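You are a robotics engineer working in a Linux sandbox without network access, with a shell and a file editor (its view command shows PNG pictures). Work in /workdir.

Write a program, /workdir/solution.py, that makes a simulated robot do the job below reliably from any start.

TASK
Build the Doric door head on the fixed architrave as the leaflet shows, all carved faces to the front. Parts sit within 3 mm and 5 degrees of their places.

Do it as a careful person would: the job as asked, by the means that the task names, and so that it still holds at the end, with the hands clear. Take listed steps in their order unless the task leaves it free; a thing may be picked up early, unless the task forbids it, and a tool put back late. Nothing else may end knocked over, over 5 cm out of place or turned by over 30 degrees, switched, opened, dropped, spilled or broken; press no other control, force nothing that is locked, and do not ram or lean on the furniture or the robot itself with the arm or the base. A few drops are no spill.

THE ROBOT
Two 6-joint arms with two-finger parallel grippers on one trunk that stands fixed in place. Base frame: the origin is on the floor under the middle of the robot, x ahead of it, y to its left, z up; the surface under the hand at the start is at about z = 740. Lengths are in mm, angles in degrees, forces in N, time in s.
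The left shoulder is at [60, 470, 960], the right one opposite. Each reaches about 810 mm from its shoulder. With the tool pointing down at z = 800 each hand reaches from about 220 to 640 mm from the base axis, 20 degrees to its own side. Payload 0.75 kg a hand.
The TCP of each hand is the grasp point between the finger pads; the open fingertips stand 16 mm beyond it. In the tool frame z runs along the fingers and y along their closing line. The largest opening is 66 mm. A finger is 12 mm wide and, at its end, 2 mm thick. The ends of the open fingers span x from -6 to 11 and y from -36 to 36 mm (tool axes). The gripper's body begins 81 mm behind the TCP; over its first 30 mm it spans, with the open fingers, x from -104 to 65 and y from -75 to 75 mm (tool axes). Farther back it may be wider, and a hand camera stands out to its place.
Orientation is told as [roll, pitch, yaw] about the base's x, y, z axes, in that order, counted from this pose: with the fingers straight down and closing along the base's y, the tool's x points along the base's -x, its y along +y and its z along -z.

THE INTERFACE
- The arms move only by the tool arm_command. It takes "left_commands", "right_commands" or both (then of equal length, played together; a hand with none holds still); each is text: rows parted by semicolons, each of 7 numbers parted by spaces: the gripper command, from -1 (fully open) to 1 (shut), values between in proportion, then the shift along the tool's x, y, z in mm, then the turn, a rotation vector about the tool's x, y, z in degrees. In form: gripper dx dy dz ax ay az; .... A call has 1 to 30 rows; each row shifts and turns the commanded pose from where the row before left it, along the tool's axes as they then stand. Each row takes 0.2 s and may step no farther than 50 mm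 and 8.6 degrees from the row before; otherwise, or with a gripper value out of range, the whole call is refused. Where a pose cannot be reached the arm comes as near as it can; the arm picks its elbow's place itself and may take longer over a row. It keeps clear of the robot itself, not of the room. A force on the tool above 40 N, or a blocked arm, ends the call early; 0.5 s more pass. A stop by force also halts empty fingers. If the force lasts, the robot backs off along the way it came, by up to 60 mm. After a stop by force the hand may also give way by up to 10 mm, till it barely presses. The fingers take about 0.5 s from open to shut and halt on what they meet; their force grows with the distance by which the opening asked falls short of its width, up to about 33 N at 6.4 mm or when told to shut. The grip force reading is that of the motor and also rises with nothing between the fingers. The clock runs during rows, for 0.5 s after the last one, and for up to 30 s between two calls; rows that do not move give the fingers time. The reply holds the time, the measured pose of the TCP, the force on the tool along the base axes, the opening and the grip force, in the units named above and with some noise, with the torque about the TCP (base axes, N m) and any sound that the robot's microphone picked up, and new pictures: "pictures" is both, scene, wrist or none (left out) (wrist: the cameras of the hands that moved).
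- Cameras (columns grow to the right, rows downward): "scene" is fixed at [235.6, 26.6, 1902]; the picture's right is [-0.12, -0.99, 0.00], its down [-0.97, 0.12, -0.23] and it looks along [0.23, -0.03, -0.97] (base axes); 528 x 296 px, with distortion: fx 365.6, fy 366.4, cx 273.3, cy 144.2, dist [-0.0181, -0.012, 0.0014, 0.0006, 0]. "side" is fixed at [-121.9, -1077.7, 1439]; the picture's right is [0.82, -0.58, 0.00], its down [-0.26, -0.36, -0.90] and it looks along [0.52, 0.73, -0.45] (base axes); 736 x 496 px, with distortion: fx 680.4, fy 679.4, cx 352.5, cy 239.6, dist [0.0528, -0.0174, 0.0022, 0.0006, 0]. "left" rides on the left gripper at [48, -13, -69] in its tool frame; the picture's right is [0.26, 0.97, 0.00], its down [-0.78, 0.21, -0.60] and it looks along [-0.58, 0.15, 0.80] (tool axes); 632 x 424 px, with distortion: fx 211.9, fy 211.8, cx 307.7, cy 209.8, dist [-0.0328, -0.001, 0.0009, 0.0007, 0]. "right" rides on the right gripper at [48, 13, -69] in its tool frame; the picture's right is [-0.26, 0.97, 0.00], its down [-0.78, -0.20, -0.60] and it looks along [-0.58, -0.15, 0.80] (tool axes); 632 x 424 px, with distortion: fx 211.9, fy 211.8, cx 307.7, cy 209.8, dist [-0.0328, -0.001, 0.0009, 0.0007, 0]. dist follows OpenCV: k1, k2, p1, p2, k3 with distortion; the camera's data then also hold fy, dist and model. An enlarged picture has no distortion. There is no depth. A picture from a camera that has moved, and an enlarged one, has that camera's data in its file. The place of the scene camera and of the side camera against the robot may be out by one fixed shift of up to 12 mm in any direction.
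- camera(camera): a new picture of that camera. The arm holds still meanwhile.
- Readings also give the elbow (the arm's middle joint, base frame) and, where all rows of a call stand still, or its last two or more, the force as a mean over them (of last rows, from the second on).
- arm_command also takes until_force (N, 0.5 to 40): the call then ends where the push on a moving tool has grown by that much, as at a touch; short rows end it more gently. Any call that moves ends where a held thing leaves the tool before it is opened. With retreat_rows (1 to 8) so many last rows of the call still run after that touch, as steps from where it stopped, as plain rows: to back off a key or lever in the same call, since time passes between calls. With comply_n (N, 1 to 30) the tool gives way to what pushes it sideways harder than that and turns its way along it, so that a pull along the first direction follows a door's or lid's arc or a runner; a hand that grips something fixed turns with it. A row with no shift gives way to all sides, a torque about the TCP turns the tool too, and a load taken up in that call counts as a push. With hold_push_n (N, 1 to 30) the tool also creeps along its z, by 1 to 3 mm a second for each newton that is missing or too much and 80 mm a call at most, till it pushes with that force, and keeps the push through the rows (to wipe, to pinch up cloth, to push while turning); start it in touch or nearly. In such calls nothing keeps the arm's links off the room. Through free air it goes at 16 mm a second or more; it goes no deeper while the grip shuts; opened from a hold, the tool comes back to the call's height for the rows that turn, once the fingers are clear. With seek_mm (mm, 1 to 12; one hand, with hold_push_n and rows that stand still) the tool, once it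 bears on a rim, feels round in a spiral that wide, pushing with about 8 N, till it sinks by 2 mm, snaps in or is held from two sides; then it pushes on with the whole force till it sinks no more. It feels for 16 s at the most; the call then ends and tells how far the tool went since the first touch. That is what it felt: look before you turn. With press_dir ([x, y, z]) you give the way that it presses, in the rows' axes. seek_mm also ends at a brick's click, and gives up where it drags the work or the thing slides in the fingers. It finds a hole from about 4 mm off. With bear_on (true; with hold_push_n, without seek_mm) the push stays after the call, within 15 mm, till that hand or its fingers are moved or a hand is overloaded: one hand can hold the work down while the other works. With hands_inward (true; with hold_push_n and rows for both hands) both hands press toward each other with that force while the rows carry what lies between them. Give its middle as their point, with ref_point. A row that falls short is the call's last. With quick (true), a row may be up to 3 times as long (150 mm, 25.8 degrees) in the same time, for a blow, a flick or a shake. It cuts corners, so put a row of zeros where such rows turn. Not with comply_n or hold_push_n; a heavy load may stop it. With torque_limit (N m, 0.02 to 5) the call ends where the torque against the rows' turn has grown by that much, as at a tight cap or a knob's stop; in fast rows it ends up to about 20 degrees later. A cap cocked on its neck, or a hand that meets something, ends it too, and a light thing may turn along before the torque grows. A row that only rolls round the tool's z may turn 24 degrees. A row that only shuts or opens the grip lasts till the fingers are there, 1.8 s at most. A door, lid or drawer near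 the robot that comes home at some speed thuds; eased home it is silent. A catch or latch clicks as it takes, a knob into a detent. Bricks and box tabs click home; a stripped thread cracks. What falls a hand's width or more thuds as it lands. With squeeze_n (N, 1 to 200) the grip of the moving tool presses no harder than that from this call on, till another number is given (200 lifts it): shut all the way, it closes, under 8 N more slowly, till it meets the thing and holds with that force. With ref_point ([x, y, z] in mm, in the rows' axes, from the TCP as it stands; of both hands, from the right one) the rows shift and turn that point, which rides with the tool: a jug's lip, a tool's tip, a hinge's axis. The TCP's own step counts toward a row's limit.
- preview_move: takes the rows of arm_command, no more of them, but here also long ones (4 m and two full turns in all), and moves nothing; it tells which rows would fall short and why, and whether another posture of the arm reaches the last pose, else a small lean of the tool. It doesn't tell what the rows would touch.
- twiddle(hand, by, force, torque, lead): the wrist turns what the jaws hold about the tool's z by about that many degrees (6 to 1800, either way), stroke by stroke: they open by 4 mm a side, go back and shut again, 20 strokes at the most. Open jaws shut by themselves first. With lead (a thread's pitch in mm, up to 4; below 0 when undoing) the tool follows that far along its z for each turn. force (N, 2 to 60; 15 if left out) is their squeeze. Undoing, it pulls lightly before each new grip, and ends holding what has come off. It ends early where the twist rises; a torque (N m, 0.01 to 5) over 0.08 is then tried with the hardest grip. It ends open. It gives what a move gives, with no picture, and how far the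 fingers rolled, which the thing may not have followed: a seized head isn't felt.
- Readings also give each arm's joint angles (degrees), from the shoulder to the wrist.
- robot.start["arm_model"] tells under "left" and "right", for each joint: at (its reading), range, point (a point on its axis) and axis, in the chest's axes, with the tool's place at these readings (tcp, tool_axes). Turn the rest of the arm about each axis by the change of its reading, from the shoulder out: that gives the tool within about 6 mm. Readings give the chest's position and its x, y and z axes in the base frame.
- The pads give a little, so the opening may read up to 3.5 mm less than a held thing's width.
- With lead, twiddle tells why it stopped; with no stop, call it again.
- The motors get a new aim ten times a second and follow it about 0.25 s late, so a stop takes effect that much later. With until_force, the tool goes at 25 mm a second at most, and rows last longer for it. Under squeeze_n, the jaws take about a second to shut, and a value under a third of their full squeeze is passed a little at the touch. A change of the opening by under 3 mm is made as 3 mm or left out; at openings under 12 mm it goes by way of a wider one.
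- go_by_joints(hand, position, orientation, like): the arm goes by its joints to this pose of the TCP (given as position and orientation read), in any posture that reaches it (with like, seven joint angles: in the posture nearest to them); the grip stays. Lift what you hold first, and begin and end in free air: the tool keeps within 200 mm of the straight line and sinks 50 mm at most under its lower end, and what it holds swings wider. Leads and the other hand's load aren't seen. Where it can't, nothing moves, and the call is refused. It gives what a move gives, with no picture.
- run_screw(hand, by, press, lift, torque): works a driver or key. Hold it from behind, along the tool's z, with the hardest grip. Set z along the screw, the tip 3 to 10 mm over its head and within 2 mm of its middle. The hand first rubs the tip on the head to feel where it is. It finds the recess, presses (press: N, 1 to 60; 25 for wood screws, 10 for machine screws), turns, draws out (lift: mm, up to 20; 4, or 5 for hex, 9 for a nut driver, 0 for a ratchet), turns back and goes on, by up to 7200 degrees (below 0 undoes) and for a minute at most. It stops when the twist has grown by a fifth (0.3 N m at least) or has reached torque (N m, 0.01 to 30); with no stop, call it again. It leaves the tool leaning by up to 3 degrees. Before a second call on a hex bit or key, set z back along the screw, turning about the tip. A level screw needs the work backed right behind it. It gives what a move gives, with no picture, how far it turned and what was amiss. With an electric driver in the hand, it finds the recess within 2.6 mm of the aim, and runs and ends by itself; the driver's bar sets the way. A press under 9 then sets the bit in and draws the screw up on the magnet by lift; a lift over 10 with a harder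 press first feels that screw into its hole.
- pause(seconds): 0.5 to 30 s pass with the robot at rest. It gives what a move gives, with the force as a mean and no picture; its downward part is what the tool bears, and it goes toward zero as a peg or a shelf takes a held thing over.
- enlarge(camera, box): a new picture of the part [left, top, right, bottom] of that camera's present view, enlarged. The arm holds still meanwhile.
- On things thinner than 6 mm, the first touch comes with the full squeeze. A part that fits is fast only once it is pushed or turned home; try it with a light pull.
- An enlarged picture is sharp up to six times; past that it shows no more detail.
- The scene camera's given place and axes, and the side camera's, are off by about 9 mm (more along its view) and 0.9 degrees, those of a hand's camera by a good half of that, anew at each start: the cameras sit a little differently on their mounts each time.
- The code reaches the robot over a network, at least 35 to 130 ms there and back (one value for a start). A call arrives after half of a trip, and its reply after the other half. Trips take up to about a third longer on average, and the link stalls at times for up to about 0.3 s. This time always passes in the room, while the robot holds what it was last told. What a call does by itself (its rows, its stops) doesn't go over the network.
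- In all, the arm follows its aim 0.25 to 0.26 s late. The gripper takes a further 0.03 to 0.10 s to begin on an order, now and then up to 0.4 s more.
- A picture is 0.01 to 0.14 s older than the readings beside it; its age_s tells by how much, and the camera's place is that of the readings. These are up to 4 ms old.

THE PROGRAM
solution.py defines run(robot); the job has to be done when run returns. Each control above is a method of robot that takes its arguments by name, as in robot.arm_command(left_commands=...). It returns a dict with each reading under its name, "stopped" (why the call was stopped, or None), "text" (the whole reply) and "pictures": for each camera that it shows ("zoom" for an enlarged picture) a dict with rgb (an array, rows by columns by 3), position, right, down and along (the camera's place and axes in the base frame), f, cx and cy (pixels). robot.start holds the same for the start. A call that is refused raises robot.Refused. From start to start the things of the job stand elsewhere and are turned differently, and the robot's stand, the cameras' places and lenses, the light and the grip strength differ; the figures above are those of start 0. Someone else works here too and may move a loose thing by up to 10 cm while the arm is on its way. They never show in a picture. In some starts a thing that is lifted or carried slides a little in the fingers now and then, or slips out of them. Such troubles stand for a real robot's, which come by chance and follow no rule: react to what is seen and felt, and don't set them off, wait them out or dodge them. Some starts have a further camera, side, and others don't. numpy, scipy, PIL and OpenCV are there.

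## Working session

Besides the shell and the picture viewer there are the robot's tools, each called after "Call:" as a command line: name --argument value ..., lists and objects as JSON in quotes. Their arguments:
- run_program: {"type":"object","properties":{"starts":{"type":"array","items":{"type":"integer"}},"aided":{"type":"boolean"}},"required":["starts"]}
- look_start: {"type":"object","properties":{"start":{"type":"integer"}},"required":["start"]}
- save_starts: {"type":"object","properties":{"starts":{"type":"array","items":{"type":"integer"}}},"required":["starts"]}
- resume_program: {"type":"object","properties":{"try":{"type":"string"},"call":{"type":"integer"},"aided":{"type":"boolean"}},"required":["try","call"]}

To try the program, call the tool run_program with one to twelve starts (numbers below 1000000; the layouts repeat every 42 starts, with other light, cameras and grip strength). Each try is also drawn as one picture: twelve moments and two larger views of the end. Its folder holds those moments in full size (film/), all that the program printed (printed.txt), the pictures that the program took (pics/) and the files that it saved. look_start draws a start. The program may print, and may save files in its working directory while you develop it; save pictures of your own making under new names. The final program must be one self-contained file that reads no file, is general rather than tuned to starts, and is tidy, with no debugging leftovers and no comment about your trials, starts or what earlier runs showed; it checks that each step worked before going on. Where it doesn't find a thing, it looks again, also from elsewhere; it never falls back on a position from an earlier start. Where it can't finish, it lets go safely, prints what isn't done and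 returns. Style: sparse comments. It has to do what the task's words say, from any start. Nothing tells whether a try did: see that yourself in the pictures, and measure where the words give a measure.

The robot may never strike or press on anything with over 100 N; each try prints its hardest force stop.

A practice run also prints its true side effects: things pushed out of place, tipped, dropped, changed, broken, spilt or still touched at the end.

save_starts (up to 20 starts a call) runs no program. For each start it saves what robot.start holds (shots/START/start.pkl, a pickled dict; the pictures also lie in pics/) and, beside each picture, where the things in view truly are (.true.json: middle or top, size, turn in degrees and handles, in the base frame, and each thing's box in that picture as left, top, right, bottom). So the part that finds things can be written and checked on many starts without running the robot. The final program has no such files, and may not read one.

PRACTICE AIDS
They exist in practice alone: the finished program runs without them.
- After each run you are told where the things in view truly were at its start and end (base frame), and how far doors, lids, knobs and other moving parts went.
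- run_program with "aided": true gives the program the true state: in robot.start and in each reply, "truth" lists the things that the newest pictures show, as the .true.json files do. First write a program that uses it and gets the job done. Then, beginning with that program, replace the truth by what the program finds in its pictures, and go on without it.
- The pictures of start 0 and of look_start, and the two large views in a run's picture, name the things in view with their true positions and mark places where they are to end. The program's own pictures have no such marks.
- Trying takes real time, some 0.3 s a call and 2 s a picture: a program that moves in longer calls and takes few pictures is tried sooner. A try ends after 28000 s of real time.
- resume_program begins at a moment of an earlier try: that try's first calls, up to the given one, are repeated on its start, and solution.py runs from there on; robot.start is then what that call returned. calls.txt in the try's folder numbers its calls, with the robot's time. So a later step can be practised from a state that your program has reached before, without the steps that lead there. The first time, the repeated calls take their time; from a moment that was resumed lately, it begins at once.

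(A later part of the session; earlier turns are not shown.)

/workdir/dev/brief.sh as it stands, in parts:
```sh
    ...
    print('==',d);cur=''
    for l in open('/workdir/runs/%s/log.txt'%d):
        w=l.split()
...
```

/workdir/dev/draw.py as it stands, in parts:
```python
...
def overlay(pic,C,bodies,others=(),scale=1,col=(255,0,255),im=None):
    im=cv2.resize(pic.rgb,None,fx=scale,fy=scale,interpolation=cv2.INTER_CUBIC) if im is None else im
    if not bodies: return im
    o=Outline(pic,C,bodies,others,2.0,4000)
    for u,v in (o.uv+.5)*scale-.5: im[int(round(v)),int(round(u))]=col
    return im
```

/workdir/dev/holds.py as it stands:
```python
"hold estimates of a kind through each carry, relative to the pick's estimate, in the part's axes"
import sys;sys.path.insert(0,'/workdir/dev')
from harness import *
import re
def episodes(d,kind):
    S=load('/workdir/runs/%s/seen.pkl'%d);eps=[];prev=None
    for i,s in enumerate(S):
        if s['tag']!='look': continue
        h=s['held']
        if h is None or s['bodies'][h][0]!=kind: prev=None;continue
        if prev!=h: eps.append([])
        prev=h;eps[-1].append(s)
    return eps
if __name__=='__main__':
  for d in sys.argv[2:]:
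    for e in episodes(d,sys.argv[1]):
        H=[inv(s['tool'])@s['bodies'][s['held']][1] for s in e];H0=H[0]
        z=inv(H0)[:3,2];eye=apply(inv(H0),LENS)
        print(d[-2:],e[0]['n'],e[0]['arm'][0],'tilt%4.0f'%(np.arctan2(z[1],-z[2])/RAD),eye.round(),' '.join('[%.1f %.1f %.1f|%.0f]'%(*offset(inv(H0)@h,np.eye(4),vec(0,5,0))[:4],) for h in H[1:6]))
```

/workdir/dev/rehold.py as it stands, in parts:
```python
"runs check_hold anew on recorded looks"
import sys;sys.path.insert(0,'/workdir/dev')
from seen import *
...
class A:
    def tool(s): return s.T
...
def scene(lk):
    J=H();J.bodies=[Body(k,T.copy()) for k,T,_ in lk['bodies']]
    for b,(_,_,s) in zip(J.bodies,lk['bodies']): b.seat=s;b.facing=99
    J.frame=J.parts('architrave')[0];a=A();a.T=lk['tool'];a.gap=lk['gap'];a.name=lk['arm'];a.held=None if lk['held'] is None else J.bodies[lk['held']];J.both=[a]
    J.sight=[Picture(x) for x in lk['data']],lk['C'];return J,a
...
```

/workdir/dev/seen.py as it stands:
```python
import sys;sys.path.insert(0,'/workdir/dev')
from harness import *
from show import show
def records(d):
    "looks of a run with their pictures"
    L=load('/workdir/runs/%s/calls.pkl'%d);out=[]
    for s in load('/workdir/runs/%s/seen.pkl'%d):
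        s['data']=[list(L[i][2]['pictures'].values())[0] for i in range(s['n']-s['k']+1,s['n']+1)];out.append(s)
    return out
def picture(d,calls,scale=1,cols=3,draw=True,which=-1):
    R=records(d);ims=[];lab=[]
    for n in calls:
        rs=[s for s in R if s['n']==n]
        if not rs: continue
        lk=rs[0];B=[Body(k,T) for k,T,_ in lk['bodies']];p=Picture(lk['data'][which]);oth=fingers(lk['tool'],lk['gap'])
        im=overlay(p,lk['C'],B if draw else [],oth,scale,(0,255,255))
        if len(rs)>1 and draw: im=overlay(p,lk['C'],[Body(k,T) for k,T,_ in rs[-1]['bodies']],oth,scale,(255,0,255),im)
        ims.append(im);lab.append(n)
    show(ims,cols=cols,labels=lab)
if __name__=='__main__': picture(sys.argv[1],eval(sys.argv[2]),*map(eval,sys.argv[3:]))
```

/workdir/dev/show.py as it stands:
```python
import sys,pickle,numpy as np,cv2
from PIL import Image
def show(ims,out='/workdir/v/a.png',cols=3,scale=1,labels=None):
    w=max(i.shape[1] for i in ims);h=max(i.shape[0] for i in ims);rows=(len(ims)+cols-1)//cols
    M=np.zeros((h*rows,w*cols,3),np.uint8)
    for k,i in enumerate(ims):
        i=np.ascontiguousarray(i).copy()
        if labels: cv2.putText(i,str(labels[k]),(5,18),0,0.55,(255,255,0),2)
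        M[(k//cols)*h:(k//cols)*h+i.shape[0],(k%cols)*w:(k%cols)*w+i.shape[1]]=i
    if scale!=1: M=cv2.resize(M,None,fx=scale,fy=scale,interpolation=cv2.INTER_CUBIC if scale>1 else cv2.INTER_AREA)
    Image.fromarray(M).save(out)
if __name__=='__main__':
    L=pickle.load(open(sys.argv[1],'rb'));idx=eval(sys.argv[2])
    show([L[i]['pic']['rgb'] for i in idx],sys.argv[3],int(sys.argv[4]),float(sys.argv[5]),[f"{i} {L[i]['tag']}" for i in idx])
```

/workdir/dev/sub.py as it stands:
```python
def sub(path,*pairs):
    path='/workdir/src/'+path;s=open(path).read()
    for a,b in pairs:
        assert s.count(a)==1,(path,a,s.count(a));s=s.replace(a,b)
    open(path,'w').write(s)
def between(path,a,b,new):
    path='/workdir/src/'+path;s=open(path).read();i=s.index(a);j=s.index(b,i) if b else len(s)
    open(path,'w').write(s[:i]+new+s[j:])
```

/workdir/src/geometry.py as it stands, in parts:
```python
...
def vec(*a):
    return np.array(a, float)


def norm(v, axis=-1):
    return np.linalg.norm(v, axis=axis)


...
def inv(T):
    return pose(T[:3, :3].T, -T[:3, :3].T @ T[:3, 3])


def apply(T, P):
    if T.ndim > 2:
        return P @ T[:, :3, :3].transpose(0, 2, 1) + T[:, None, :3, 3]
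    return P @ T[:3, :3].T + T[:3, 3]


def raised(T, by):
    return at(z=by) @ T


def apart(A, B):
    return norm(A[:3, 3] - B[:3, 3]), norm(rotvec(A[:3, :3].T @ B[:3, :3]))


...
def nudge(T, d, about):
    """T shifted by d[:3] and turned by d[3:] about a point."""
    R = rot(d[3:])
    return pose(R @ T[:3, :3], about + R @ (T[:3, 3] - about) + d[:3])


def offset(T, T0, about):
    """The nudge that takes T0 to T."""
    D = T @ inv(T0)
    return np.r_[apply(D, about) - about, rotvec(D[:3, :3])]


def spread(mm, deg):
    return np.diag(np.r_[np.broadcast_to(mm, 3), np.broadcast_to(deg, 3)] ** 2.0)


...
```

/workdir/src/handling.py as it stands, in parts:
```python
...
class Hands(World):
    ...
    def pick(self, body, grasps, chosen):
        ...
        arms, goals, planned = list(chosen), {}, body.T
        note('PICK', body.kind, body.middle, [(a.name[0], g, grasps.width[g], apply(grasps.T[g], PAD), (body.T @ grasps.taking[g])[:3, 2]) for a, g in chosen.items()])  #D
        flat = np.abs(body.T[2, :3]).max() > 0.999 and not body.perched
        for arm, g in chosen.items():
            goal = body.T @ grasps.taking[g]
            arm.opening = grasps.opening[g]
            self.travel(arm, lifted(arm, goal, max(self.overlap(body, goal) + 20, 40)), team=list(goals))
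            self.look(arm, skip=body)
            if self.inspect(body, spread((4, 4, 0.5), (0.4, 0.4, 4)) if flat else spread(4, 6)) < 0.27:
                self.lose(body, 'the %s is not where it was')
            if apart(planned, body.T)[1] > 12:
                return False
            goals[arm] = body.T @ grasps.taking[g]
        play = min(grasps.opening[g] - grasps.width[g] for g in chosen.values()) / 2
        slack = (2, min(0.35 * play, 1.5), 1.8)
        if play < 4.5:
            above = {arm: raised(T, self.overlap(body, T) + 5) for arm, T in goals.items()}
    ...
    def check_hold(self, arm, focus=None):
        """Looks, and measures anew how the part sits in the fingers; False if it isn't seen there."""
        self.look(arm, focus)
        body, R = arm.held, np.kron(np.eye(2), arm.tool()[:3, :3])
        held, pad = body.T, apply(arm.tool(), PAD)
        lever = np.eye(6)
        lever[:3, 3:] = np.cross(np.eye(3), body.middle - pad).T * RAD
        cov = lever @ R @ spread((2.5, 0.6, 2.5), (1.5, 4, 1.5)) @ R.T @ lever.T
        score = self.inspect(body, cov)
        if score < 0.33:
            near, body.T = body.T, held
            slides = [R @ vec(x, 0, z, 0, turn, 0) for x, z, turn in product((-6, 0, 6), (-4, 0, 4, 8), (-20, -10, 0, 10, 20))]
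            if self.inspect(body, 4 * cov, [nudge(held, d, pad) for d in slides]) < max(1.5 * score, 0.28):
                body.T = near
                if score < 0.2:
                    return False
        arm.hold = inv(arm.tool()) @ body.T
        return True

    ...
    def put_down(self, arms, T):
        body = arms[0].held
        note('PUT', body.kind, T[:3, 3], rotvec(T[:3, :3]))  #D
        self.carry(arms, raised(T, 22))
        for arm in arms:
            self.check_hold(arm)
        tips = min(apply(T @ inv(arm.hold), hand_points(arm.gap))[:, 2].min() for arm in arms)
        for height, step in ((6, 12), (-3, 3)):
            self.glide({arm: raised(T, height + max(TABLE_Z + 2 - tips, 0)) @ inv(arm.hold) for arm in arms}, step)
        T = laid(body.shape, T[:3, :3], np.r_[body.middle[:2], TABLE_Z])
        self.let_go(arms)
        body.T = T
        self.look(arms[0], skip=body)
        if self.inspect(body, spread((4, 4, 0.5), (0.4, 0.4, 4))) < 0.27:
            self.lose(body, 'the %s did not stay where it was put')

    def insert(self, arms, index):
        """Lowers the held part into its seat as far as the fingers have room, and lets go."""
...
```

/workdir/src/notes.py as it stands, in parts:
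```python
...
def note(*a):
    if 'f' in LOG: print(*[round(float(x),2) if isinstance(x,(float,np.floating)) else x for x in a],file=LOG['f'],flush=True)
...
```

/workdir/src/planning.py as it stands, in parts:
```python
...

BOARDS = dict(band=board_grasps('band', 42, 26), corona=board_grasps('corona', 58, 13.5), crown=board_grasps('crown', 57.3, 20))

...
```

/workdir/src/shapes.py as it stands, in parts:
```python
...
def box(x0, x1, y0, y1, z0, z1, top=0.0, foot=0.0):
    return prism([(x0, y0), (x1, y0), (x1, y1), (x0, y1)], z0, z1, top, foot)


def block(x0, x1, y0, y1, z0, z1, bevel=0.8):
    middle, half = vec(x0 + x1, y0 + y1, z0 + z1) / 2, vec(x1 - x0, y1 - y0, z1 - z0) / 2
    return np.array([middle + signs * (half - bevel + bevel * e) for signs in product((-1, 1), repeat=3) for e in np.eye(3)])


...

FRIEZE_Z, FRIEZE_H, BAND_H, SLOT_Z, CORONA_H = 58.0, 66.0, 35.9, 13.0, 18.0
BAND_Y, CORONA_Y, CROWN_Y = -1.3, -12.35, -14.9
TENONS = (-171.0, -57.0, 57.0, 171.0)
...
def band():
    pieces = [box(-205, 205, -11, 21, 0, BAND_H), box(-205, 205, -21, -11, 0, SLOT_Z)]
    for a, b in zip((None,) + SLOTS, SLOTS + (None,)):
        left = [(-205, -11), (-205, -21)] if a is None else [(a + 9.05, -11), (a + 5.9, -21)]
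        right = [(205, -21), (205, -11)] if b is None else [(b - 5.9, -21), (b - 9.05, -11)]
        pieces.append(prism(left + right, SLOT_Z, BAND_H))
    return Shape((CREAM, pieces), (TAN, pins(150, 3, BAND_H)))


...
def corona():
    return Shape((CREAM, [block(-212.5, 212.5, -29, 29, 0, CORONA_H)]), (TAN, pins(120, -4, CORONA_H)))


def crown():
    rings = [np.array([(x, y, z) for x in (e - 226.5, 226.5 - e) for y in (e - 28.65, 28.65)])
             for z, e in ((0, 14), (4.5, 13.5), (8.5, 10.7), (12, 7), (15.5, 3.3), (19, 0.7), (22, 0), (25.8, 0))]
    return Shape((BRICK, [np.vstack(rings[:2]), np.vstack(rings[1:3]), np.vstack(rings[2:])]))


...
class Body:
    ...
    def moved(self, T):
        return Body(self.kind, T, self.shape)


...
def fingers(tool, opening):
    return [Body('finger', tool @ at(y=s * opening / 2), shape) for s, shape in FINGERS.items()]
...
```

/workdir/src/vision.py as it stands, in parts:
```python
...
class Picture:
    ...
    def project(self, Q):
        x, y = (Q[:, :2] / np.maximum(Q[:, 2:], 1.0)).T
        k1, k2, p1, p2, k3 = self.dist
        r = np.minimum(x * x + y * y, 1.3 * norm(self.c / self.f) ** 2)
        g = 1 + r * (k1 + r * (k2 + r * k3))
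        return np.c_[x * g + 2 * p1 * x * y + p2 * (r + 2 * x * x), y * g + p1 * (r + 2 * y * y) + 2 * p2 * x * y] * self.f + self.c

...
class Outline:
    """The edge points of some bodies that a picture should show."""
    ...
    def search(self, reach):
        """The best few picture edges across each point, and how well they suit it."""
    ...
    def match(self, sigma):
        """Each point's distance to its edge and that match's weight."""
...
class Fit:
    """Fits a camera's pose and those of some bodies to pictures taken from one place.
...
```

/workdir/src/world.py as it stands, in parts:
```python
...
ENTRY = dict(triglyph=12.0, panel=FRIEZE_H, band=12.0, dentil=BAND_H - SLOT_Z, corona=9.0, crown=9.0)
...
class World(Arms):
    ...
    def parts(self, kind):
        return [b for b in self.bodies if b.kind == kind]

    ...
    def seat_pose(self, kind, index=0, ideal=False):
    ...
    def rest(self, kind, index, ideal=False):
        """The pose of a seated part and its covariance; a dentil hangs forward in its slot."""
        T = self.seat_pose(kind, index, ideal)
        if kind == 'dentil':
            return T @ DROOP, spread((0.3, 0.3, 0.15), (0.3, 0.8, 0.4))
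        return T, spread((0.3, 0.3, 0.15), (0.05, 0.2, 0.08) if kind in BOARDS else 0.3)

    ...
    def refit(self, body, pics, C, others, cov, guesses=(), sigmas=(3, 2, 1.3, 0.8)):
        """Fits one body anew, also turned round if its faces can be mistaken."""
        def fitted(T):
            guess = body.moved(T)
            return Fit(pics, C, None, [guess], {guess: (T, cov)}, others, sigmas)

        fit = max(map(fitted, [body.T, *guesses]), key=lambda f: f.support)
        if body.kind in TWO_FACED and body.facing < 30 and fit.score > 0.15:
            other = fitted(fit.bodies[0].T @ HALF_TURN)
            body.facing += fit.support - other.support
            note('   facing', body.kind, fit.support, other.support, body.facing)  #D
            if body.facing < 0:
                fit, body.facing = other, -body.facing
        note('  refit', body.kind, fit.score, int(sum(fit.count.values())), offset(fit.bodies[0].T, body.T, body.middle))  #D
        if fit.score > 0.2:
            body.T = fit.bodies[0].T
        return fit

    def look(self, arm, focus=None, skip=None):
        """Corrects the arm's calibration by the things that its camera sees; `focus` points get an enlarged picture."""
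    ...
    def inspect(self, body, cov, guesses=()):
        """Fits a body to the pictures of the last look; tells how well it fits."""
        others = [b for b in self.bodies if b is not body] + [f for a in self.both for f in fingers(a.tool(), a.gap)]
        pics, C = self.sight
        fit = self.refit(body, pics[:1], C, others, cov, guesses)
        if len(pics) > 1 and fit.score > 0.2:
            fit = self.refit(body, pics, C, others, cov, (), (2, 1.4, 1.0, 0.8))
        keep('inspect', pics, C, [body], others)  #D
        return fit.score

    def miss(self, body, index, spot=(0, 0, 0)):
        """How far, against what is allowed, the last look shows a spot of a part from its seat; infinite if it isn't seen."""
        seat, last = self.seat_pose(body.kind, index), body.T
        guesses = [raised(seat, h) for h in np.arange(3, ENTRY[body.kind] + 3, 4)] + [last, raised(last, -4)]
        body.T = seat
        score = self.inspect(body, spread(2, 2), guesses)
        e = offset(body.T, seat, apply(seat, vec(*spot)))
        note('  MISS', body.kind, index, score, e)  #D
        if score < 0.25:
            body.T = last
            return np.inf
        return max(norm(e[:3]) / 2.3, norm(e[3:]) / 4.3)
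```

```bash
cd /workdir; python - <<'E'
import sys;sys.path.insert(0,'dev')
from sub import *
sub('shapes.py',("58.0, 66.0, 35.9, 13.0, 18.0","58.0, 66.0, 36.0, 13.0, 17.7"),("-1.3, -12.35, -14.9","-1.3, -12.45, -14.55"),("block(-212.5, 212.5,","block(-212.8, 212.8,"),
("(e - 28.65, 28.65)","(e - 28.9, 28.9)"),("(25.8, 0)","(26, 0)"),("box(-205, 205, -11, 21","box(-204.8, 204.8, -11, 21"),("box(-205, 205, -21, -11","box(-204.8, 204.8, -21, -11"),("[(-205, -11), (-205, -21)]","[(-204.8, -11), (-204.8, -21)]"),("[(205, -21), (205, -11)]","[(204.8, -21), (204.8, -11)]"))
sub('planning.py',("'crown', 57.3","'crown', 57.8"))
between('world.py',"    def miss(self",None,'''    def miss(self, body, index, spot=(0, 0, 0)):
        """How far, against what is allowed, the last look shows a spot of a part from its seat; infinite if it isn't seen."""
        (seat, cov), last = self.rest(body.kind, index), body.T
        guesses = [raised(seat, h) for h in np.arange(3, ENTRY[body.kind] + 3, 4)] + [last, raised(last, -4)]
        body.T = seat
        snug = self.inspect(body, 2 * cov)
        snug_pose, body.T = body.T, seat
        free = self.inspect(body, spread(2, 2), guesses)
        note('  MISS', body.kind, index, snug.score, snug.support, offset(snug_pose, seat, apply(seat, vec(*spot))), free.score, free.support, offset(body.T, seat, apply(seat, vec(*spot))))  #D
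        if snug.score > 0.3 and snug.support > 0.8 * free.support:
            body.T = snug_pose
        elif free.score < 0.25:
            body.T = last
            return np.inf
        e = offset(body.T, seat, apply(seat, vec(*spot)))
        return max(norm(e[:3]) / 2.3, norm(e[3:]) / 4)
''')
sub('world.py',("        return fit.score\n\n    def miss","        return fit\n\n    def miss"),('"""Fits a body to the pictures of the last look; tells how well it fits."""','"""Fits a body to the pictures of the last look."""'))
sub('handling.py',("else spread(4, 6)) < 0.27","else spread(4, 6)).score < 0.27"),("(0.4, 0.4, 4))) < 0.27","(0.4, 0.4, 4))).score < 0.27"))
between('handling.py',"        score = self.inspect(body, cov)","        arm.hold = inv(arm.tool()) @ body.T","""        fit = self.inspect(body, cov)
        if fit.score < 0.36:
            near, body.T = body.T, held
            slides = [R @ vec(x, 0, z, 0, turn, 0) for x, z, turn in product((-6, 0, 6), (-4, 0, 4, 8), (-20, -10, 0, 10, 20))]
            slid = self.inspect(body, 4 * cov, [nudge(held, d, pad) for d in slides])
            if slid.score < max(1.15 * fit.score, 0.28) or slid.support < 1.4 * fit.support:
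                body.T = near
                if fit.score < 0.2:
                    return False
""")
E
sed -i 's/100\*v)/100*v.score)/' dev/rehold.py
cat > dev/remiss.py <<'E'
"runs miss anew on recorded looks"
import sys;sys.path.insert(0,'/workdir/dev')
from rehold import *
import re,io
for d in sys.argv[2:]:
    RR=records(d);n=0;k=0
    for l in open('/workdir/runs/%s/log.txt'%d):
        w=l.split()
        if w and w[0]=='#': n=int(w[1])
        if w and w[0]=='MISS' and w[1] in sys.argv[1]:
            J,a=scene([s for s in RR if s['n']==n][0]);i=int(w[2]);T=J.seat_pose(w[1],i);b=min(J.parts(w[1]),key=lambda b:apart(b.T,T)[0])
            spot=vec(0,0,0) if w[1] not in BOARDS else vec(-160 if a.name=='left' else 160,0,0)
            notes.LOG['f']=f=io.StringIO();m=J.miss(b,i,spot);s=re.sub(r' +',' ',[x for x in f.getvalue().split('\n') if 'MISS' in x][0][6:])
            if m>0.5 or w[1] in BOARDS: print(d[-2:],n,'%.2f'%m,s)
            else: k+=1
    print(d,'good',k)
E
python dev/remiss.py "crown corona band dentil panel triglyph" 022_start10 022_start11 022_start12 022_start9 022_start7 2>&1 | cut -c1-150
```

```text
10 323 0.78  panel 0 0.37 20.34 [-0.2 -0.1 0.2 -0.5 -0.3 -0. ] 0.5 43.45 [-0.9 0.8 1.4 0.5 0.2 0.2]
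10 331 0.50  panel 1 0.52 155.87 [ 1.1 0. 0.4 0.3 -0.7 0.1] 0.54 168.08 [ 1.7 0.2 0.6 0.6 -1.7 0.5]
10 385 0.27  band 0 0.58 94.05 [-0.4 -0.5 0. -0. -0.1 0. ] 0.58 94.4 [-0.3 -0.6 -0.1 -0.1 -0.3 0. ]
10 386 0.15  band 0 0.54 71.87 [ 0.3 -0.2 -0.1 0. -0.1 0. ] 0.54 73.6 [ 0.6 -0. -0.3 0. -0.5 0.1]
10 409 0.67  dentil 0 0.32 12.4 [-0.1 -0. -0.1 -0. 0.5 0. ] 0.37 18.31 [ 0.5 0. -1.5 -0.3 1.4 -0.2]
10 438 1.18  dentil 6 0.41 18.65 [-0.3 -0.2 -0.1 -0. 0.1 0. ] 0.48 24.19 [ 0.5 -0.7 -2.6 -0.4 3.1 0.5]
10 492 0.68  dentil 1 0.33 14.14 [-0.4 0.1 -0.2 0.1 0.5 -0.1] 0.4 20.73 [ 0.2 0.2 -1.5 0.3 1.6 -0.5]
10 568 0.86  dentil 5 0.35 15.81 [ 0.1 0.1 0.1 -0. -0. -0.1] 0.38 20.17 [-1.1 0.6 1.5 0.1 -0.7 0. ]
10 603 1.09  dentil 0 0.33 20.18 [ 0.2 0.4 0.1 0.2 -1.5 -0.2] 0.47 28.54 [ 1.5 1.2 -1.6 0.1 2.6 -0.5]
10 606 0.51  dentil 1 0.37 28.25 [-0.1 0. -0. -0. -0.1 0. ] 0.43 35.64 [-0.3 0. -0.6 -0.1 2. 0.1]
10 610 1.14  dentil 6 0.3 14.98 [ 0.1 0.2 0. 0.1 0. -0.2] 0.46 27.16 [ 0.4 0. -1.5 0.7 4.5 -0.6]
10 671 0.21  corona 0 0.55 85.09 [ 0.2 0.4 0.1 0. 0. -0. ] 0.56 88.04 [ 0.1 0.7 0.4 0.1 0.2 -0. ]
10 672 0.14  corona 0 0.55 76.32 [ 0.3 -0.1 -0.1 0. 0. -0. ] 0.56 78.14 [ 0.4 0.2 -0.6 0.1 -0.1 -0.1]
10 734 1.05  crown 0 0.41 38.21 [ 0.1 0.6 0.1 0. -0.1 0. ] 0.48 50.7 [ 0.2 1.6 1.8 0. 0.1 -0.1]
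10 735 0.11  crown 0 0.56 60.77 [ 0.2 -0.1 0. 0. -0. -0. ] 0.59 66.63 [ 0.3 0.2 0.4 0.4 -0.1 -0. ]
10 740 0.26  crown 0 0.62 180.47 [-0.4 0.3 -0.3 -0. -0.1 0. ] 0.62 181.62 [-1.9 -0.1 0.2 -0.1 -1.4 -0.2]
10 744 0.45  crown 0 0.68 221.08 [ 0.1 0.8 -0.6 -0. 0.9 0.1] 0.68 220.86 [-1.9 1.6 -0.4 -0.1 1.3 -0.2]
10 748 0.57  crown 0 0.49 173.7 [-1.2 -0.2 0.4 0.1 -0.5 0.1] 0.5 181.99 [-2.6 -1.9 0.7 0.2 -0.5 0.8]
10 752 0.44  crown 0 0.49 188.98 [-0.5 0.8 0.2 0. -0.4 -0.1] 0.53 216.89 [-2.9 2. 0.8 0.1 -0.3 0.1]
10 810 0.80  crown 0 0.4 34.51 [ 0.9 0.7 0.3 0.1 0.5 -0.1] 0.53 56.52 [0.9 1.4 0.8 0. 1.2 0.2]
10 811 0.43  crown 0 0.45 33.85 [ 1. -0.2 0.1 -0. -0. 0.1] 0.45 35.18 [ 1.2 -0.3 0.2 -0. -0. -0. ]
10 816 0.31  crown 0 0.61 176.86 [-0.5 0.4 -0.3 -0. -0.1 0. ] 0.62 178.3 [-1.4 0.3 0. -0. -0.7 -0.1]
10 820 0.77  crown 0 0.48 182.88 [-0.7 1.5 0. -0. -0.4 -0. ] 0.66 251.73 [ 1.2 0.8 -1.1 -0. 1.9 0.3]
022_start10 good 21
11 221 0.54  panel 2 0.44 32.63 [ 0. -0. 0.1 0.5 -0. 0.2] 0.49 47.84 [-0.7 -0.6 0.9 -0.4 0.5 0.5]
11 320 0.54  panel 0 0.37 13.58 [ 0.4 0.2 0. -0.1 0.2 -0.5] 0.52 26.68 [ 0.4 1.1 0.5 0.2 0.2 -1.9]
11 393 0.09  band 0 0.58 87.69 [-0.1 0.1 -0.2 -0. -0. -0. ] 0.6 92.67 [-0. -0.1 -0.3 -0.2 -0.2 -0.2]
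11 394 0.31  band 0 0.52 76.3 [ 0.4 0.5 0.2 -0. 0. 0. ] 0.54 80.32 [ 0.5 0.7 0.2 0.2 -0. -0. ]
11 449 0.79  dentil 0 0.3 9.29 [-0.3 0.1 -0.1 -0. 0.1 -0. ] 0.36 14.63 [ 0.5 0.1 -1.7 -0.4 0.7 -0.4]
11 583 0.75  dentil 4 0.34 14.59 [-0.2 -0.2 -0. -0. 0.5 0.1] 0.38 19.01 [ 0.1 -0.4 -1.4 -0.3 3. -0.2]
11 612 0.76  dentil 5 0.32 12.12 [ 0.1 -0.1 -0. -0.1 -0.2 0.1] 0.37 17.51 [ 1.1 -0.3 -1.3 -0.2 0.3 0.3]
11 641 1.50  dentil 1 0.31 10.65 [ 0.2 -0.2 0. -0. 0. 0. ] 0.38 17.56 [ 1.7 -0.2 -3. -0.6 2.8 0.5]
11 718 1.19  dentil 1 0.27 6.11 [-0.3 -0. -0. 0. 0.2 0. ] 0.37 15.86 [ 0.1 0.3 -2.7 -0.5 3.4 1.1]
11 721 0.79  dentil 1 0.33 20.32 [-0.1 -0.2 0. -0. 0.6 0.1] 0.4 28.21 [-0.4 -0.4 -0.5 -0.1 3.1 -0.3]
11 724 0.80  dentil 1 0.31 16.58 [ 0.1 0. 0.1 0. -0.1 0.1] 0.36 22.08 [-1.2 0. -0.4 -0.2 3.1 0.7]
11 730 0.56  dentil 0 0.25 10.03 [ 0. 0.2 0.1 0.1 -0.6 -0. ] 0.27 12.77 [ 0.3 0.5 0.6 0.6 -2.1 0.3]
11 733 0.60  dentil 2 0.33 20.61 [-0. 0.2 0.1 -0. 0.5 -0. ] 0.39 26.65 [-0.3 0.2 -0.4 0. 2.4 -0.1]
11 737 1.04  dentil 6 0.33 15.12 [ 0.1 0. -0. 0. -0.1 -0.3] 0.48 31.06 [ 0.9 -0. -1.7 0.6 4. -0.9]
11 792 0.53  corona 0 0.57 84.84 [ 1.2 0.2 -0. -0. -0. -0.2] 0.58 87.52 [ 1.2 0.2 0. -0.1 0.1 -0.3]
11 793 0.28  corona 0 0.48 63.85 [ 0.3 -0.5 -0.1 0. 0. -0.1] 0.5 70.32 [ 0.4 -0.5 -0.2 0.1 -0.1 -0.3]
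11 865 1.27  crown 0 0.42 37.7 [ 1. 0.5 -0.1 -0. 0. -0.1] 0.53 57.33 [ 1.3 1.7 2. -0.2 0.3 -0.2]
11 866 0.17  crown 0 0.46 46.45 [ 0.3 0.1 0.1 -0. 0.1 -0. ] 0.5 52.36 [ 0.4 0.3 0.2 0.2 0.3 -0.2]
11 871 0.59  crown 0 0.46 169.04 [-1.4 0. 0.2 0. -0.5 0.1] 0.48 176.38 [-2.9 -0.5 0.4 0.1 -0.6 0.4]
11 875 0.88  crown 0 0.48 179.22 [-1.6 1.2 0.2 -0.1 -0.4 -0.1] 0.53 185.01 [-3.2 1.9 0.4 -0.1 -0.3 -0.4]
11 879 0.37  crown 0 0.52 136.9 [ 0.2 0.6 -0.6 -0. 0.8 -0. ] 0.39 111.67 [-3.3 1.8 0.4 0.1 -1. 0.6]
11 883 0.51  crown 0 0.46 170.78 [-0.8 0.8 0.3 -0. -0.5 -0.1] 0.5 197.53 [-3.5 1.9 0.9 0. -0.4 -0. ]
11 930 0.38  crown 0 0.52 47.64 [ 0.7 0.5 -0.1 -0. 0.1 -0.1] 0.54 49.98 [ 0.8 0.8 0.2 -0.1 0.3 0.1]
11 931 0.13  crown 0 0.41 31.89 [-0. 0.2 0.2 -0. 0. -0. ] 0.42 34.09 [ 0. 0.4 0.5 0.2 0.1 -0.1]
022_start11 good 28
12 341 0.35  band 0 0.62 96.14 [-0.2 0.6 -0.4 -0.1 -0. 0. ] 0.63 98.22 [-0.1 0.5 -0.7 -0.1 -0.1 0.1]
12 342 0.43  band 0 0.57 80.3 [ 0.8 0.5 -0. 0. 0. 0.1] 0.58 84.15 [ 1. 1.1 -0.4 0.2 -0.1 0.1]
12 368 1.37  dentil 6 0.38 15.77 [-0.3 -0.1 -0.1 -0.1 -0.1 0.1] 0.43 20.27 [ 0.8 -0.5 -3. -0.6 3. 0.2]
12 431 0.72  dentil 7 0.36 13.61 [-0.2 -0.1 -0.1 0. 0.1 0. ] 0.41 18.23 [ 0.5 -0.5 -1.5 -0. 0.5 -0.7]
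12 459 0.86  dentil 1 0.36 17.2 [-0. -0.2 -0.1 0. -0. 0.1] 0.41 22.92 [ 1. 0. -1.7 -0.4 0.4 0.3]
12 490 0.65  dentil 5 0.36 14.67 [-0.1 -0.1 -0.1 -0.1 -0.3 0.1] 0.41 19.24 [ 0.6 -0.4 -1.3 -0.5 0.1 0.1]
12 578 1.05  dentil 2 0.34 14.78 [ 0.2 -0.5 0. -0.1 -0.5 0.1] 0.4 20.53 [ 1.3 -0.6 -2. -0.6 1.5 0. ]
12 581 0.86  dentil 3 0.34 27.64 [-0.3 -0.6 0.1 0. 1.5 0.2] 0.42 39.37 [-0. -0.7 -0.3 0.8 3.3 0.4]
12 628 0.76  dentil 1 0.35 15.51 [ 0.1 -0.2 -0.1 -0. 0.4 0. ] 0.41 21.42 [ 1. -0.1 -1.4 -0.2 1.1 0.2]
12 631 0.94  dentil 3 0.34 26.84 [-0.3 -0.6 0.1 -0. 1.2 0.2] 0.44 39.59 [ 0.1 -0.8 -0.5 0.7 3.6 0.5]
12 631 0.65  dentil 2 0.29 18.09 [-0.1 -0.4 0.1 -0. 0.2 -0. ] 0.32 21.13 [-0.3 -0.7 -0.4 0.1 2.4 -1.1]
12 635 1.08  dentil 6 0.39 22.81 [ 0.1 -0.3 -0. 0.1 -0.4 -0.2] 0.51 32.27 [ 0.5 -0.3 -1.5 1.1 4.1 -0.7]
12 690 0.17  corona 0 0.61 99.21 [ 0.3 0.2 -0.1 -0. 0. -0. ] 0.62 101.6 [ 0.3 0.1 -0.2 -0.2 0.1 0.1]
12 691 0.39  corona 0 0.56 75.48 [ 0.8 -0.4 -0. 0. -0. 0.1] 0.58 81.23 [ 0.9 -0.5 0.4 0.2 -0.1 -0. ]
12 746 0.44  crown 0 0.56 64.46 [ 1. 0.4 -0.1 -0. 0.1 -0.1] 0.57 66.39 [ 1. 0.4 0.1 -0.1 0.2 -0. ]
12 747 0.27  crown 0 0.55 58.1 [ 0.6 -0.2 -0.1 0. 0. 0.1] 0.55 59.73 [ 1.1 0.6 1.7 1.9 -0.3 -0.4]
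022_start12 good 28
t9 360 0.67  panel 0 0.46 34.17 [-0.3 -0.1 0.1 -0.3 -0.2 -0.1] 0.54 51.1 [-1.3 0.2 0.8 0.4 0.5 -0.4]
t9 422 0.23  band 0 0.62 97.93 [ 0.2 -0.5 -0.1 -0. -0. -0. ] 0.64 102.62 [ 0.3 -0.8 -0.6 -0.1 -0.1 -0. ]
t9 423 0.37  band 0 0.55 84.31 [ 0.8 -0. -0.1 0. 0. 0.1] 0.55 84.19 [ 0.9 0.1 -0.5 -0.1 0.1 0. ]
t9 469 0.59  dentil 1 0.36 15.8 [-0.2 -0.2 -0.1 -0. -0.2 0.1] 0.41 21.02 [ 0.3 -0.2 -1.3 -0.4 0.5 0.4]
t9 527 0.64  dentil 0 0.31 10.9 [ 0. -0.1 -0. -0. -0.3 0.1] 0.35 15.13 [ 0.7 -0.1 -1.3 -0.1 0.3 0.3]
t9 613 inf  dentil 4 0.05 -17.09 [-0. 0. 0. 0. 0. 0.] 0.16 -5.21 [-0. 0. 0. 0. 0. 0.]
t9 616 inf  dentil 4 0.05 -8.22 [0. 0. 0. 0. 0. 0.] 0.19 -1.39 [-0.1 0.3 1.8 -0.1 0.2 0.1]
t9 619 inf  dentil 4 0.06 -10.87 [ 0. 0. -0. 0. 0. 0.] 0.19 -0.94 [ 0. 0. -0. 0. 0. 0.]
022_start9 good 18
t7 255 inf  panel 2 0.12 -5.28 [ 0. -0. 0. 0. 0. 0.] 0.2 0.29 [ 0. -0.3 2.4 0.8 0.5 -0.2]
t7 259 inf  panel 2 0.12 -16.47 [0. 0. 0. 0. 0. 0.] 0.22 9.52 [ 4.5 -1.4 49.3 0.8 -4.4 -0.1]
t7 262 inf  panel 2 0.13 -10.07 [-0. 0. 0. 0. 0. 0.] 0.24 20.06 [ 2.8 -1.4 48.7 -0.1 1.2 -0. ]
022_start7 good 6
```

```bash
cd /workdir; cat > /tmp/c5.py <<'E'
import sys;sys.path.insert(0,'/workdir/dev')
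from rehold import *
ims=[];lab=[]
for d,cs in (('022_start10',((438,6),(610,6),(603,0))),('022_start11',((641,1),(737,6),(724,1)))):
  RR=records(d)
  for n,i in cs:
    J,a=scene([s for s in RR if s['n']==n][0]);T=J.rest('dentil',i)[0];b=min(J.parts('dentil'),key=lambda b:apart(b.T,T)[0]);J.miss(b,i);p=J.sight[0][-1];C=J.sight[1]
    uv=p.project(apply(inv(C)@T,b.shape.corners));c=(uv.min(0)+uv.max(0))/2;k=int(300/np.ptp(uv,axis=0).max());p.rgb=(255*(p.rgb/255.)**0.55).astype('u1')
    oth=[x for x in J.bodies if x is not b]
    im=overlay(p,C,[b],oth,k,(255,0,255));im=overlay(p,C,[b.moved(T)],oth,k,(0,255,255),im);im=cv2.warpAffine(im,np.c_[np.eye(2),(vec(220,220)-k*c).round()],(440,440));ims.append(im);lab.append(n)
show(ims,cols=3,labels=lab)
E
python /tmp/c5.py
```

```text
(no output)
```

View /workdir/v/a.png

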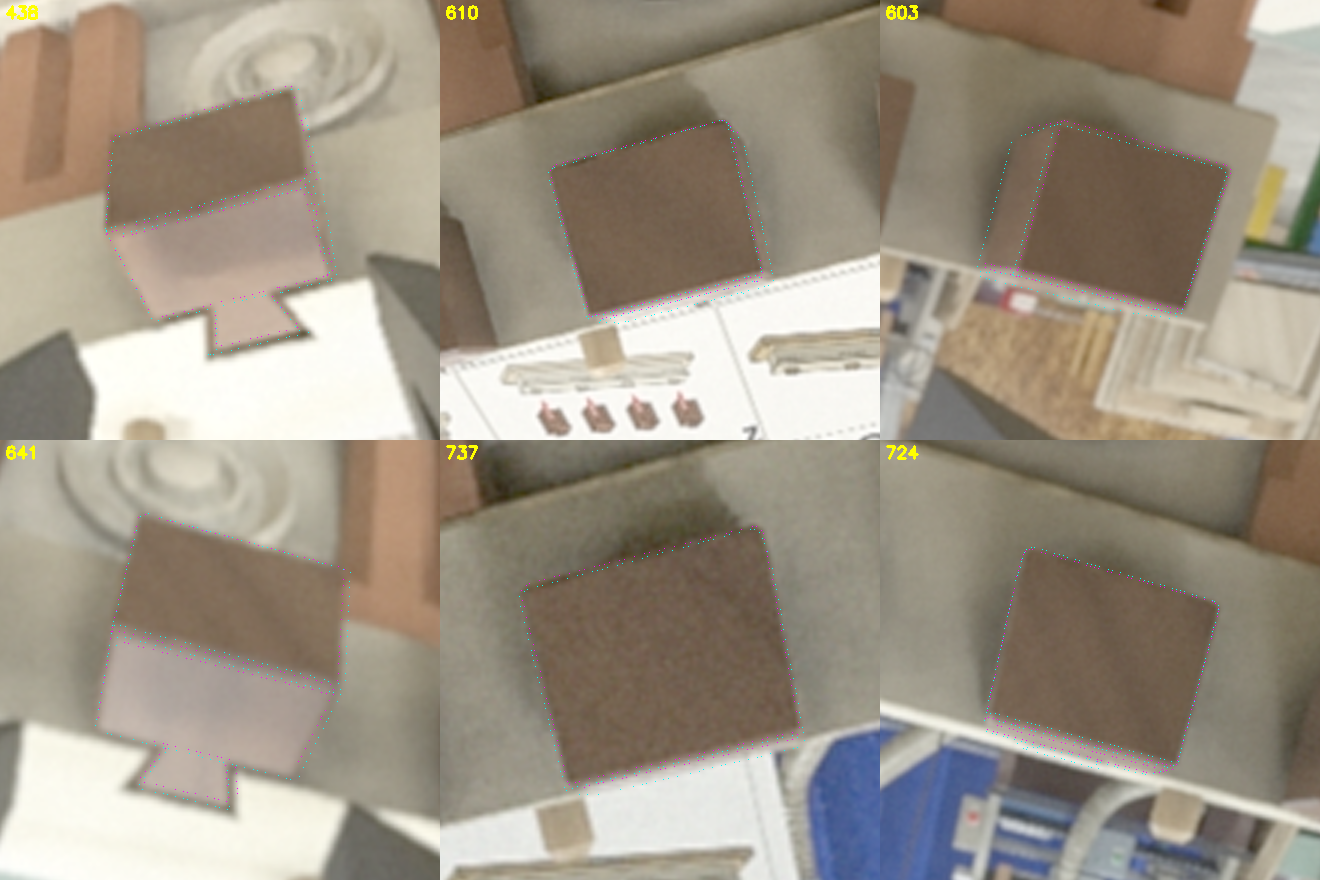

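```bash
cd /workdir; awk '/# 302/{p=1} /# 351/{p=0} p' runs/022_start8/log.txt | cut -c1-190 | head -70; python dev/seen.py 022_start8 "[302,306,309,314]" 1 2 True
```

```text
(no output)
```

```bash
cd /workdir; awk '/^SAVED 29[0-9]/{p=1} /# 351/{p=0} p' runs/022_start8/log.txt | cut -c1-190 | head -70; python dev/seen.py 022_start8 "[306,309,310,313,314,315]" 1 2 True
```

```text
SAVED 297 t 492.9 real 371.38 cpu 69.59
PLAN panel 0 4.42 15.99 1.68 2.75 False
PICK panel [ 350.6 -130.4  772.8] [('l', np.int64(198), np.float64(33.0), array([ 8. ,  0.6, 42. ]), array([-0. , -0.7, -0.7]))]
  look l blur 1.14 score 0.6 310 [ 0.1  0.   0.  -0.  -0.   0. ] []
   # 301
  refit panel 0.58 350 [-0.   0.3  0.2  0.1  0.  -0.2]
   settle l [-1.4  2.7 -1.7  0.3  0.  -0.1] 1.57
   settle l [ 0.4  0.6  0.2 -0.4  0.1  0.7] 0.45
  gaps [32.1]
  look l blur 0.78 score 0.62 275 [ 0.2 -0.   0.1 -0.  -0.   0.1] []
   # 306
  refit panel 0.17 342 [-0.5 -2.6  0.2  2.   1.   0.5]
  refit panel 0.36 287 [-0.8 -6.6 -7.4  1.1 -1.9  2.2]
  look l blur 1.18 score 0.44 1191 [-0.1 -0.6  0.5  0.  -0.1  0. ] []
   # 309
  refit panel 0.34 286 [ 0.  -0.5  2.4  0.6  0.   0.2]
  refit panel 0.36 677 [-0.4  0.   0.4 -1.  -0.1 -1. ]
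INSERT panel 0 20
   settle l [ -2.6   1.4 -13.9   1.4   0.3  -0.4] 4.64
   settle l [ -5.1  -2.1 -10.7   1.3   0.6  -0.7] 5.13
   settle l [-6.6 -5.8 -8.   0.4  0.9 -0.7] 6.6
  look l blur 0.59 score 0.46 1339 [-0.9  0.3 -0.6 -0.1 -0.   0. ] []
   # 314
  refit panel 0.26 326 [-0.8 -0.9  1.4 -1.6  3.6  0.3]
  refit panel 0.23 683 [ 0.8  0.3  0.1 -1.7 -0.3  1.6]
  refit panel 0.33 327 [-1.7 -2.  -8.6 -8.3  3.8 -1.3]
  refit panel 0.33 840 [ 0.  -0.   0.8 -1.2 -0.5 -0.1]
   settle l [ -3.5  -3.2 -10.8   3.8  -2.4  -2.7] 6.94
   settle l [ -6.6 -10.7  -4.3   1.3  -1.6  -2.5] 21.45
   settle l [ -7.2 -13.   -2.4   0.2  -0.8  -2. ] 25.98
   settle l [ -7.9 -12.9  -2.2  -0.4  -0.2  -1.4] 25.86
   feel l [ -7.9 -12.9  -6.2  -0.4  -0.2  -1.4]
SETBACK 318 in row 3 (left hand): the force on the tool passed its limit at 40 N (the readings are from after the stop); t
PUT panel [ 349.4 -130.   740. ] [  0.   0. -90.]
  look l blur 1.12 score 0.6 313 [ 0.3  0.1 -0.1  0.  -0.   0. ] []
   # 322
  refit panel 0.2 285 [ 0.1 -0.7  0.8 -2.1  0.9 -0.1]
  refit panel 0.28 374 [ -0.4  -2.5  -4.  -10.9   1.2  -0.8]
  look l blur 0.72 score 0.51 477 [-0.1 -0.  -0.1 -0.   0.   0. ] []
   # 328
  refit panel 0.56 250 [ 1.8 -9.   0.3  0.1  0.  -0.2]
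  still corona 0.74 0.04 0.03
  still band 0.8 0.06 0.05
  still crown 0.73 0.07 0.04
  still panel 0.6 0.36 0.42
  still dentil 0.35 0.13 0.16
  still dentil 0.28 0.22 0.08
  still dentil 0.3 0.4 0.11
  still dentil 0.29 0.15 0.61
  still dentil 0.28 0.11 0.43
  still dentil 0.29 0.11 0.23
  still dentil 0.33 0.08 0.11
  still dentil 0.32 0.18 0.23
SAVED 344 t 551.6 real 423.46 cpu 79.02
PLAN panel 0 5.97 16.82 2.26 3.7 False
PICK panel [ 347.8 -154.4  772.8] [('l', np.int64(70), np.float64(33.0), array([-8. ,  0.6, 42. ]), array([-0. , -0.8, -0.6]))]
  look l blur 1.14 score 0.55 295 [ 0.2  0.2 -0.1  0.  -0.   0. ] []
   # 347
  refit panel 0.59 293 [-0.1 -0.1 -0.  -0.1 -0.1 -0.1]
   settle l [ 1.5  0.5 -0.5 -0.2  0.1 -0. ] 0.99
  gaps [32.1]
  look l blur 0.83 score 0.54 270 [ 0.1  0.  -0.   0.   0.   0. ] []
```

View /workdir/v/a.png

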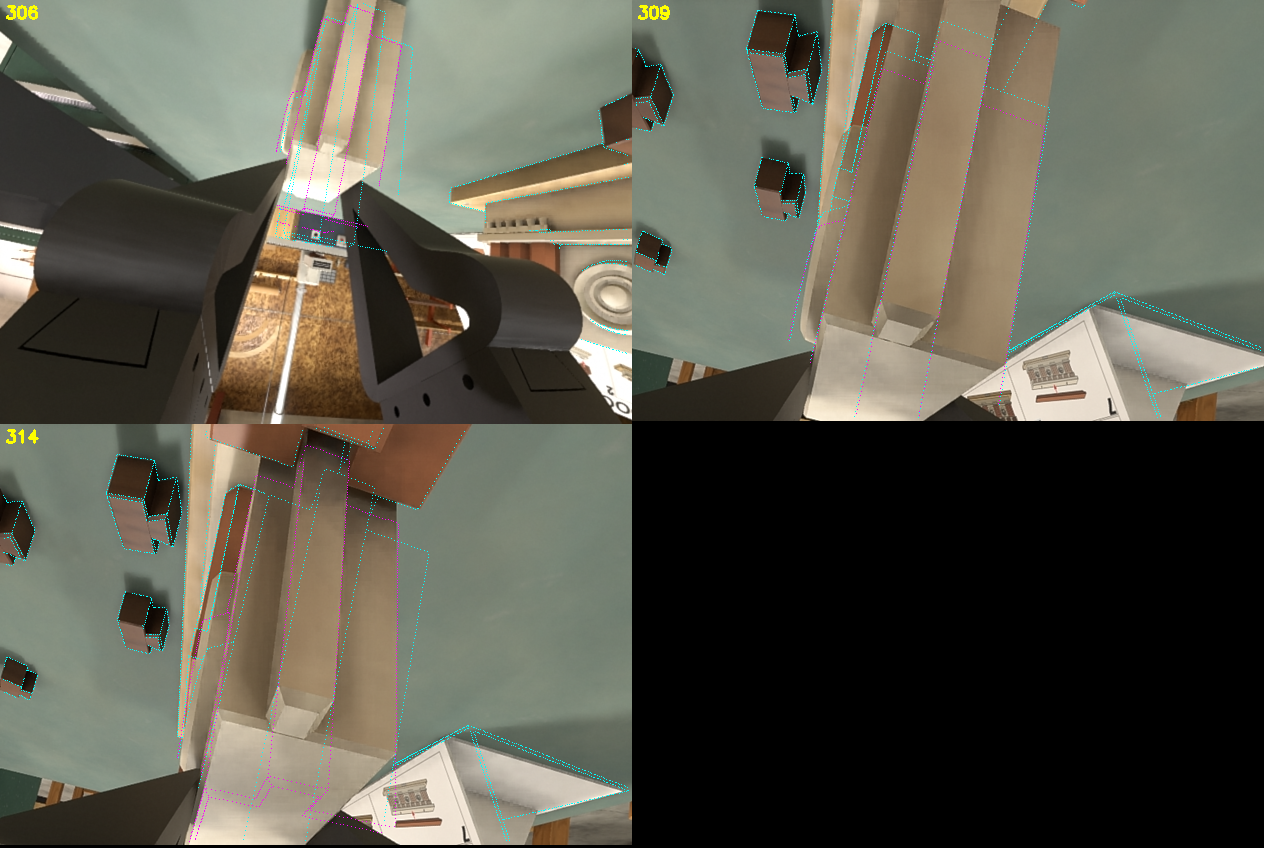

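```bash
cd /workdir; cat runs/022_*/log.txt runs/020_*/log.txt | awk '/settle/{w=$NF; if(p=="settle"&&h==$2&&w>3&&w>0.7*lw) n++; lw=w;h=$2;tot++} /feel/{if(p=="settle") printf "%s ", lw} {p=$1} END{print "\nnoprog",n,tot}' | tr ' ' '\n' | sort -n | tail -12 | tr '\n' ' '; cat runs/022_*/log.txt runs/020_*/log.txt | awk '/settle/{w=$NF; if(p=="settle"&&h==$2&&w>3&&w>0.7*lw) print ll"\n"$0"\n"; lw=w;h=$2;ll=$0} {p=$1}' | head -60
cat > /tmp/c6.py <<'E'
import sys;sys.path.insert(0,'/workdir/dev')
from rehold import *
import cProfile,pstats
RR=records('022_start8');J,a=scene([s for s in RR if s['n']==306][0]);b=a.held;oth=[x for x in J.bodies if x is not b]+fingers(a.T,a.gap);p=J.sight[0][0];C=J.sight[1]
for o in (oth,oth[-2:]):
    t=time.time()
    for i in range(20): O=Outline(p,C,[b],o,4.0,400)
    t1=time.time()
    for i in range(20): O.search(9);O.match(3)
    t2=time.time()
    for i in range(20): Fit([p],C,None,[b],{b:(b.T,spread(3,3))},o,(3,2,1.3,0.8))
    print((t1-t)*50,(t2-t1)*50,(time.time()-t2)*50)
E
python /tmp/c6.py
```

```text
5.02 5.18 5.19 6.19 6.89 7.71 8.14 8.84 12.32 25.86 44 2022    settle r [-0.9 -1.4  0.6  0.5  0.2  0.3] 2.71
   settle r [ 1.8 -0.2  0.8  0.2 -0.4 -0.3] 3.59

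   settle r [ 1.5  0.6  3.6  0.3 -0.8 -0.3] 2.98
   settle r [-1.6 -1.  -2.6 -0.1  0.2 -0.4] 3.19

   settle r [ 0.8 -0.5 -0.8 -0.2  0.1 -0.8] 1.65
   settle r [ 1.5 -0.4  2.4  0.1 -0.  -0.8] 3.03

   settle r [-0.2 -1.4 -2.4 -0.3 -0.5 -0.2] 2.71
   settle r [-1.9  1.  -1.5  0.2 -0.1  0.1] 3.78

   settle r [-0.5 -2.3 -0.7 -1.6  0.2  0. ] 4.69
   settle r [ 1.8  1.   1.7 -0.3 -0.2  0.1] 3.62

   settle r [-0.7  1.4  0.1  0.6  0.2 -1. ] 2.83
   settle r [-2.9  0.8 -4.4  0.4  0.3 -0.5] 5.75

   settle r [ 1.6 -0.9  3.1  0.3 -0.3 -0.2] 1.56
   settle r [ 0.5 -3.2 -0.7 -0.2  0.2 -0.1] 3.17

   settle r [-1.  -0.7  1.   0.1 -2.3  0.2] 3.36
   settle r [ 1.2 -2.4 -1.8  0.2 -1.6  0.3] 4.87

   settle r [ 0.1  1.4  3.9 -0.  -0.1 -0. ] 2.84
   settle r [-1.  -2.2 -4.4 -0.6 -0.1  0.1] 4.38

   settle l [-0.7 -1.  -1.6 -0.1  0.2 -0.2] 1.99
   settle l [-0.4  1.6  0.5  0.3  0.1  0.3] 3.28

   settle l [-0.4  1.6  0.5  0.3  0.1  0.3] 3.28
   settle l [ 1.7 -2.6  3.1 -0.5 -0.4 -0.3] 5.25

   settle r [ 0.4  1.1  1.2 -0.1 -0.1  0.1] 2.15
   settle r [-2.  -0.7 -2.2 -0.6  0.4  0.2] 4.01

   settle l [ 0.9  0.9 -0.2  0.2 -0.1  0. ] 1.72
   settle l [ 0.2 -2.7  3.  -0.5 -0.  -0.4] 5.35

   settle l [ 0.2 -2.7  3.  -0.5 -0.  -0.4] 5.35
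   settle l [-0.5  2.  -0.5  0.3 -0.   0.1] 3.96

   settle l [ -2.6   1.4 -13.9   1.4   0.3  -0.4] 4.64
   settle l [ -5.1  -2.1 -10.7   1.3   0.6  -0.7] 5.13

   settle l [ -5.1  -2.1 -10.7   1.3   0.6  -0.7] 5.13
   settle l [-6.6 -5.8 -8.   0.4  0.9 -0.7] 6.6

   settle l [ -3.5  -3.2 -10.8   3.8  -2.4  -2.7] 6.94
   settle l [ -6.6 -10.7  -4.3   1.3  -1.6  -2.5] 21.45

   settle l [ -6.6 -10.7  -4.3   1.3  -1.6  -2.5] 21.45
   settle l [ -7.2 -13.   -2.4   0.2  -0.8  -2. ] 25.98

   settle l [ -7.2 -13.   -2.4   0.2  -0.8  -2. ] 25.98
   settle l [ -7.9 -12.9  -2.2  -0.4  -0.2  -1.4] 25.86

   settle l [-0.2  0.1  1.5  0.6 -0.1  1.1] 1.56
   settle l [-1.5  1.1 -1.8  0.2 -0.   0.2] 3.06

5.523550510406494 2.3456335067749023 27.495241165161133
2.8383493423461914 2.2244930267333984 21.43014669418335
```

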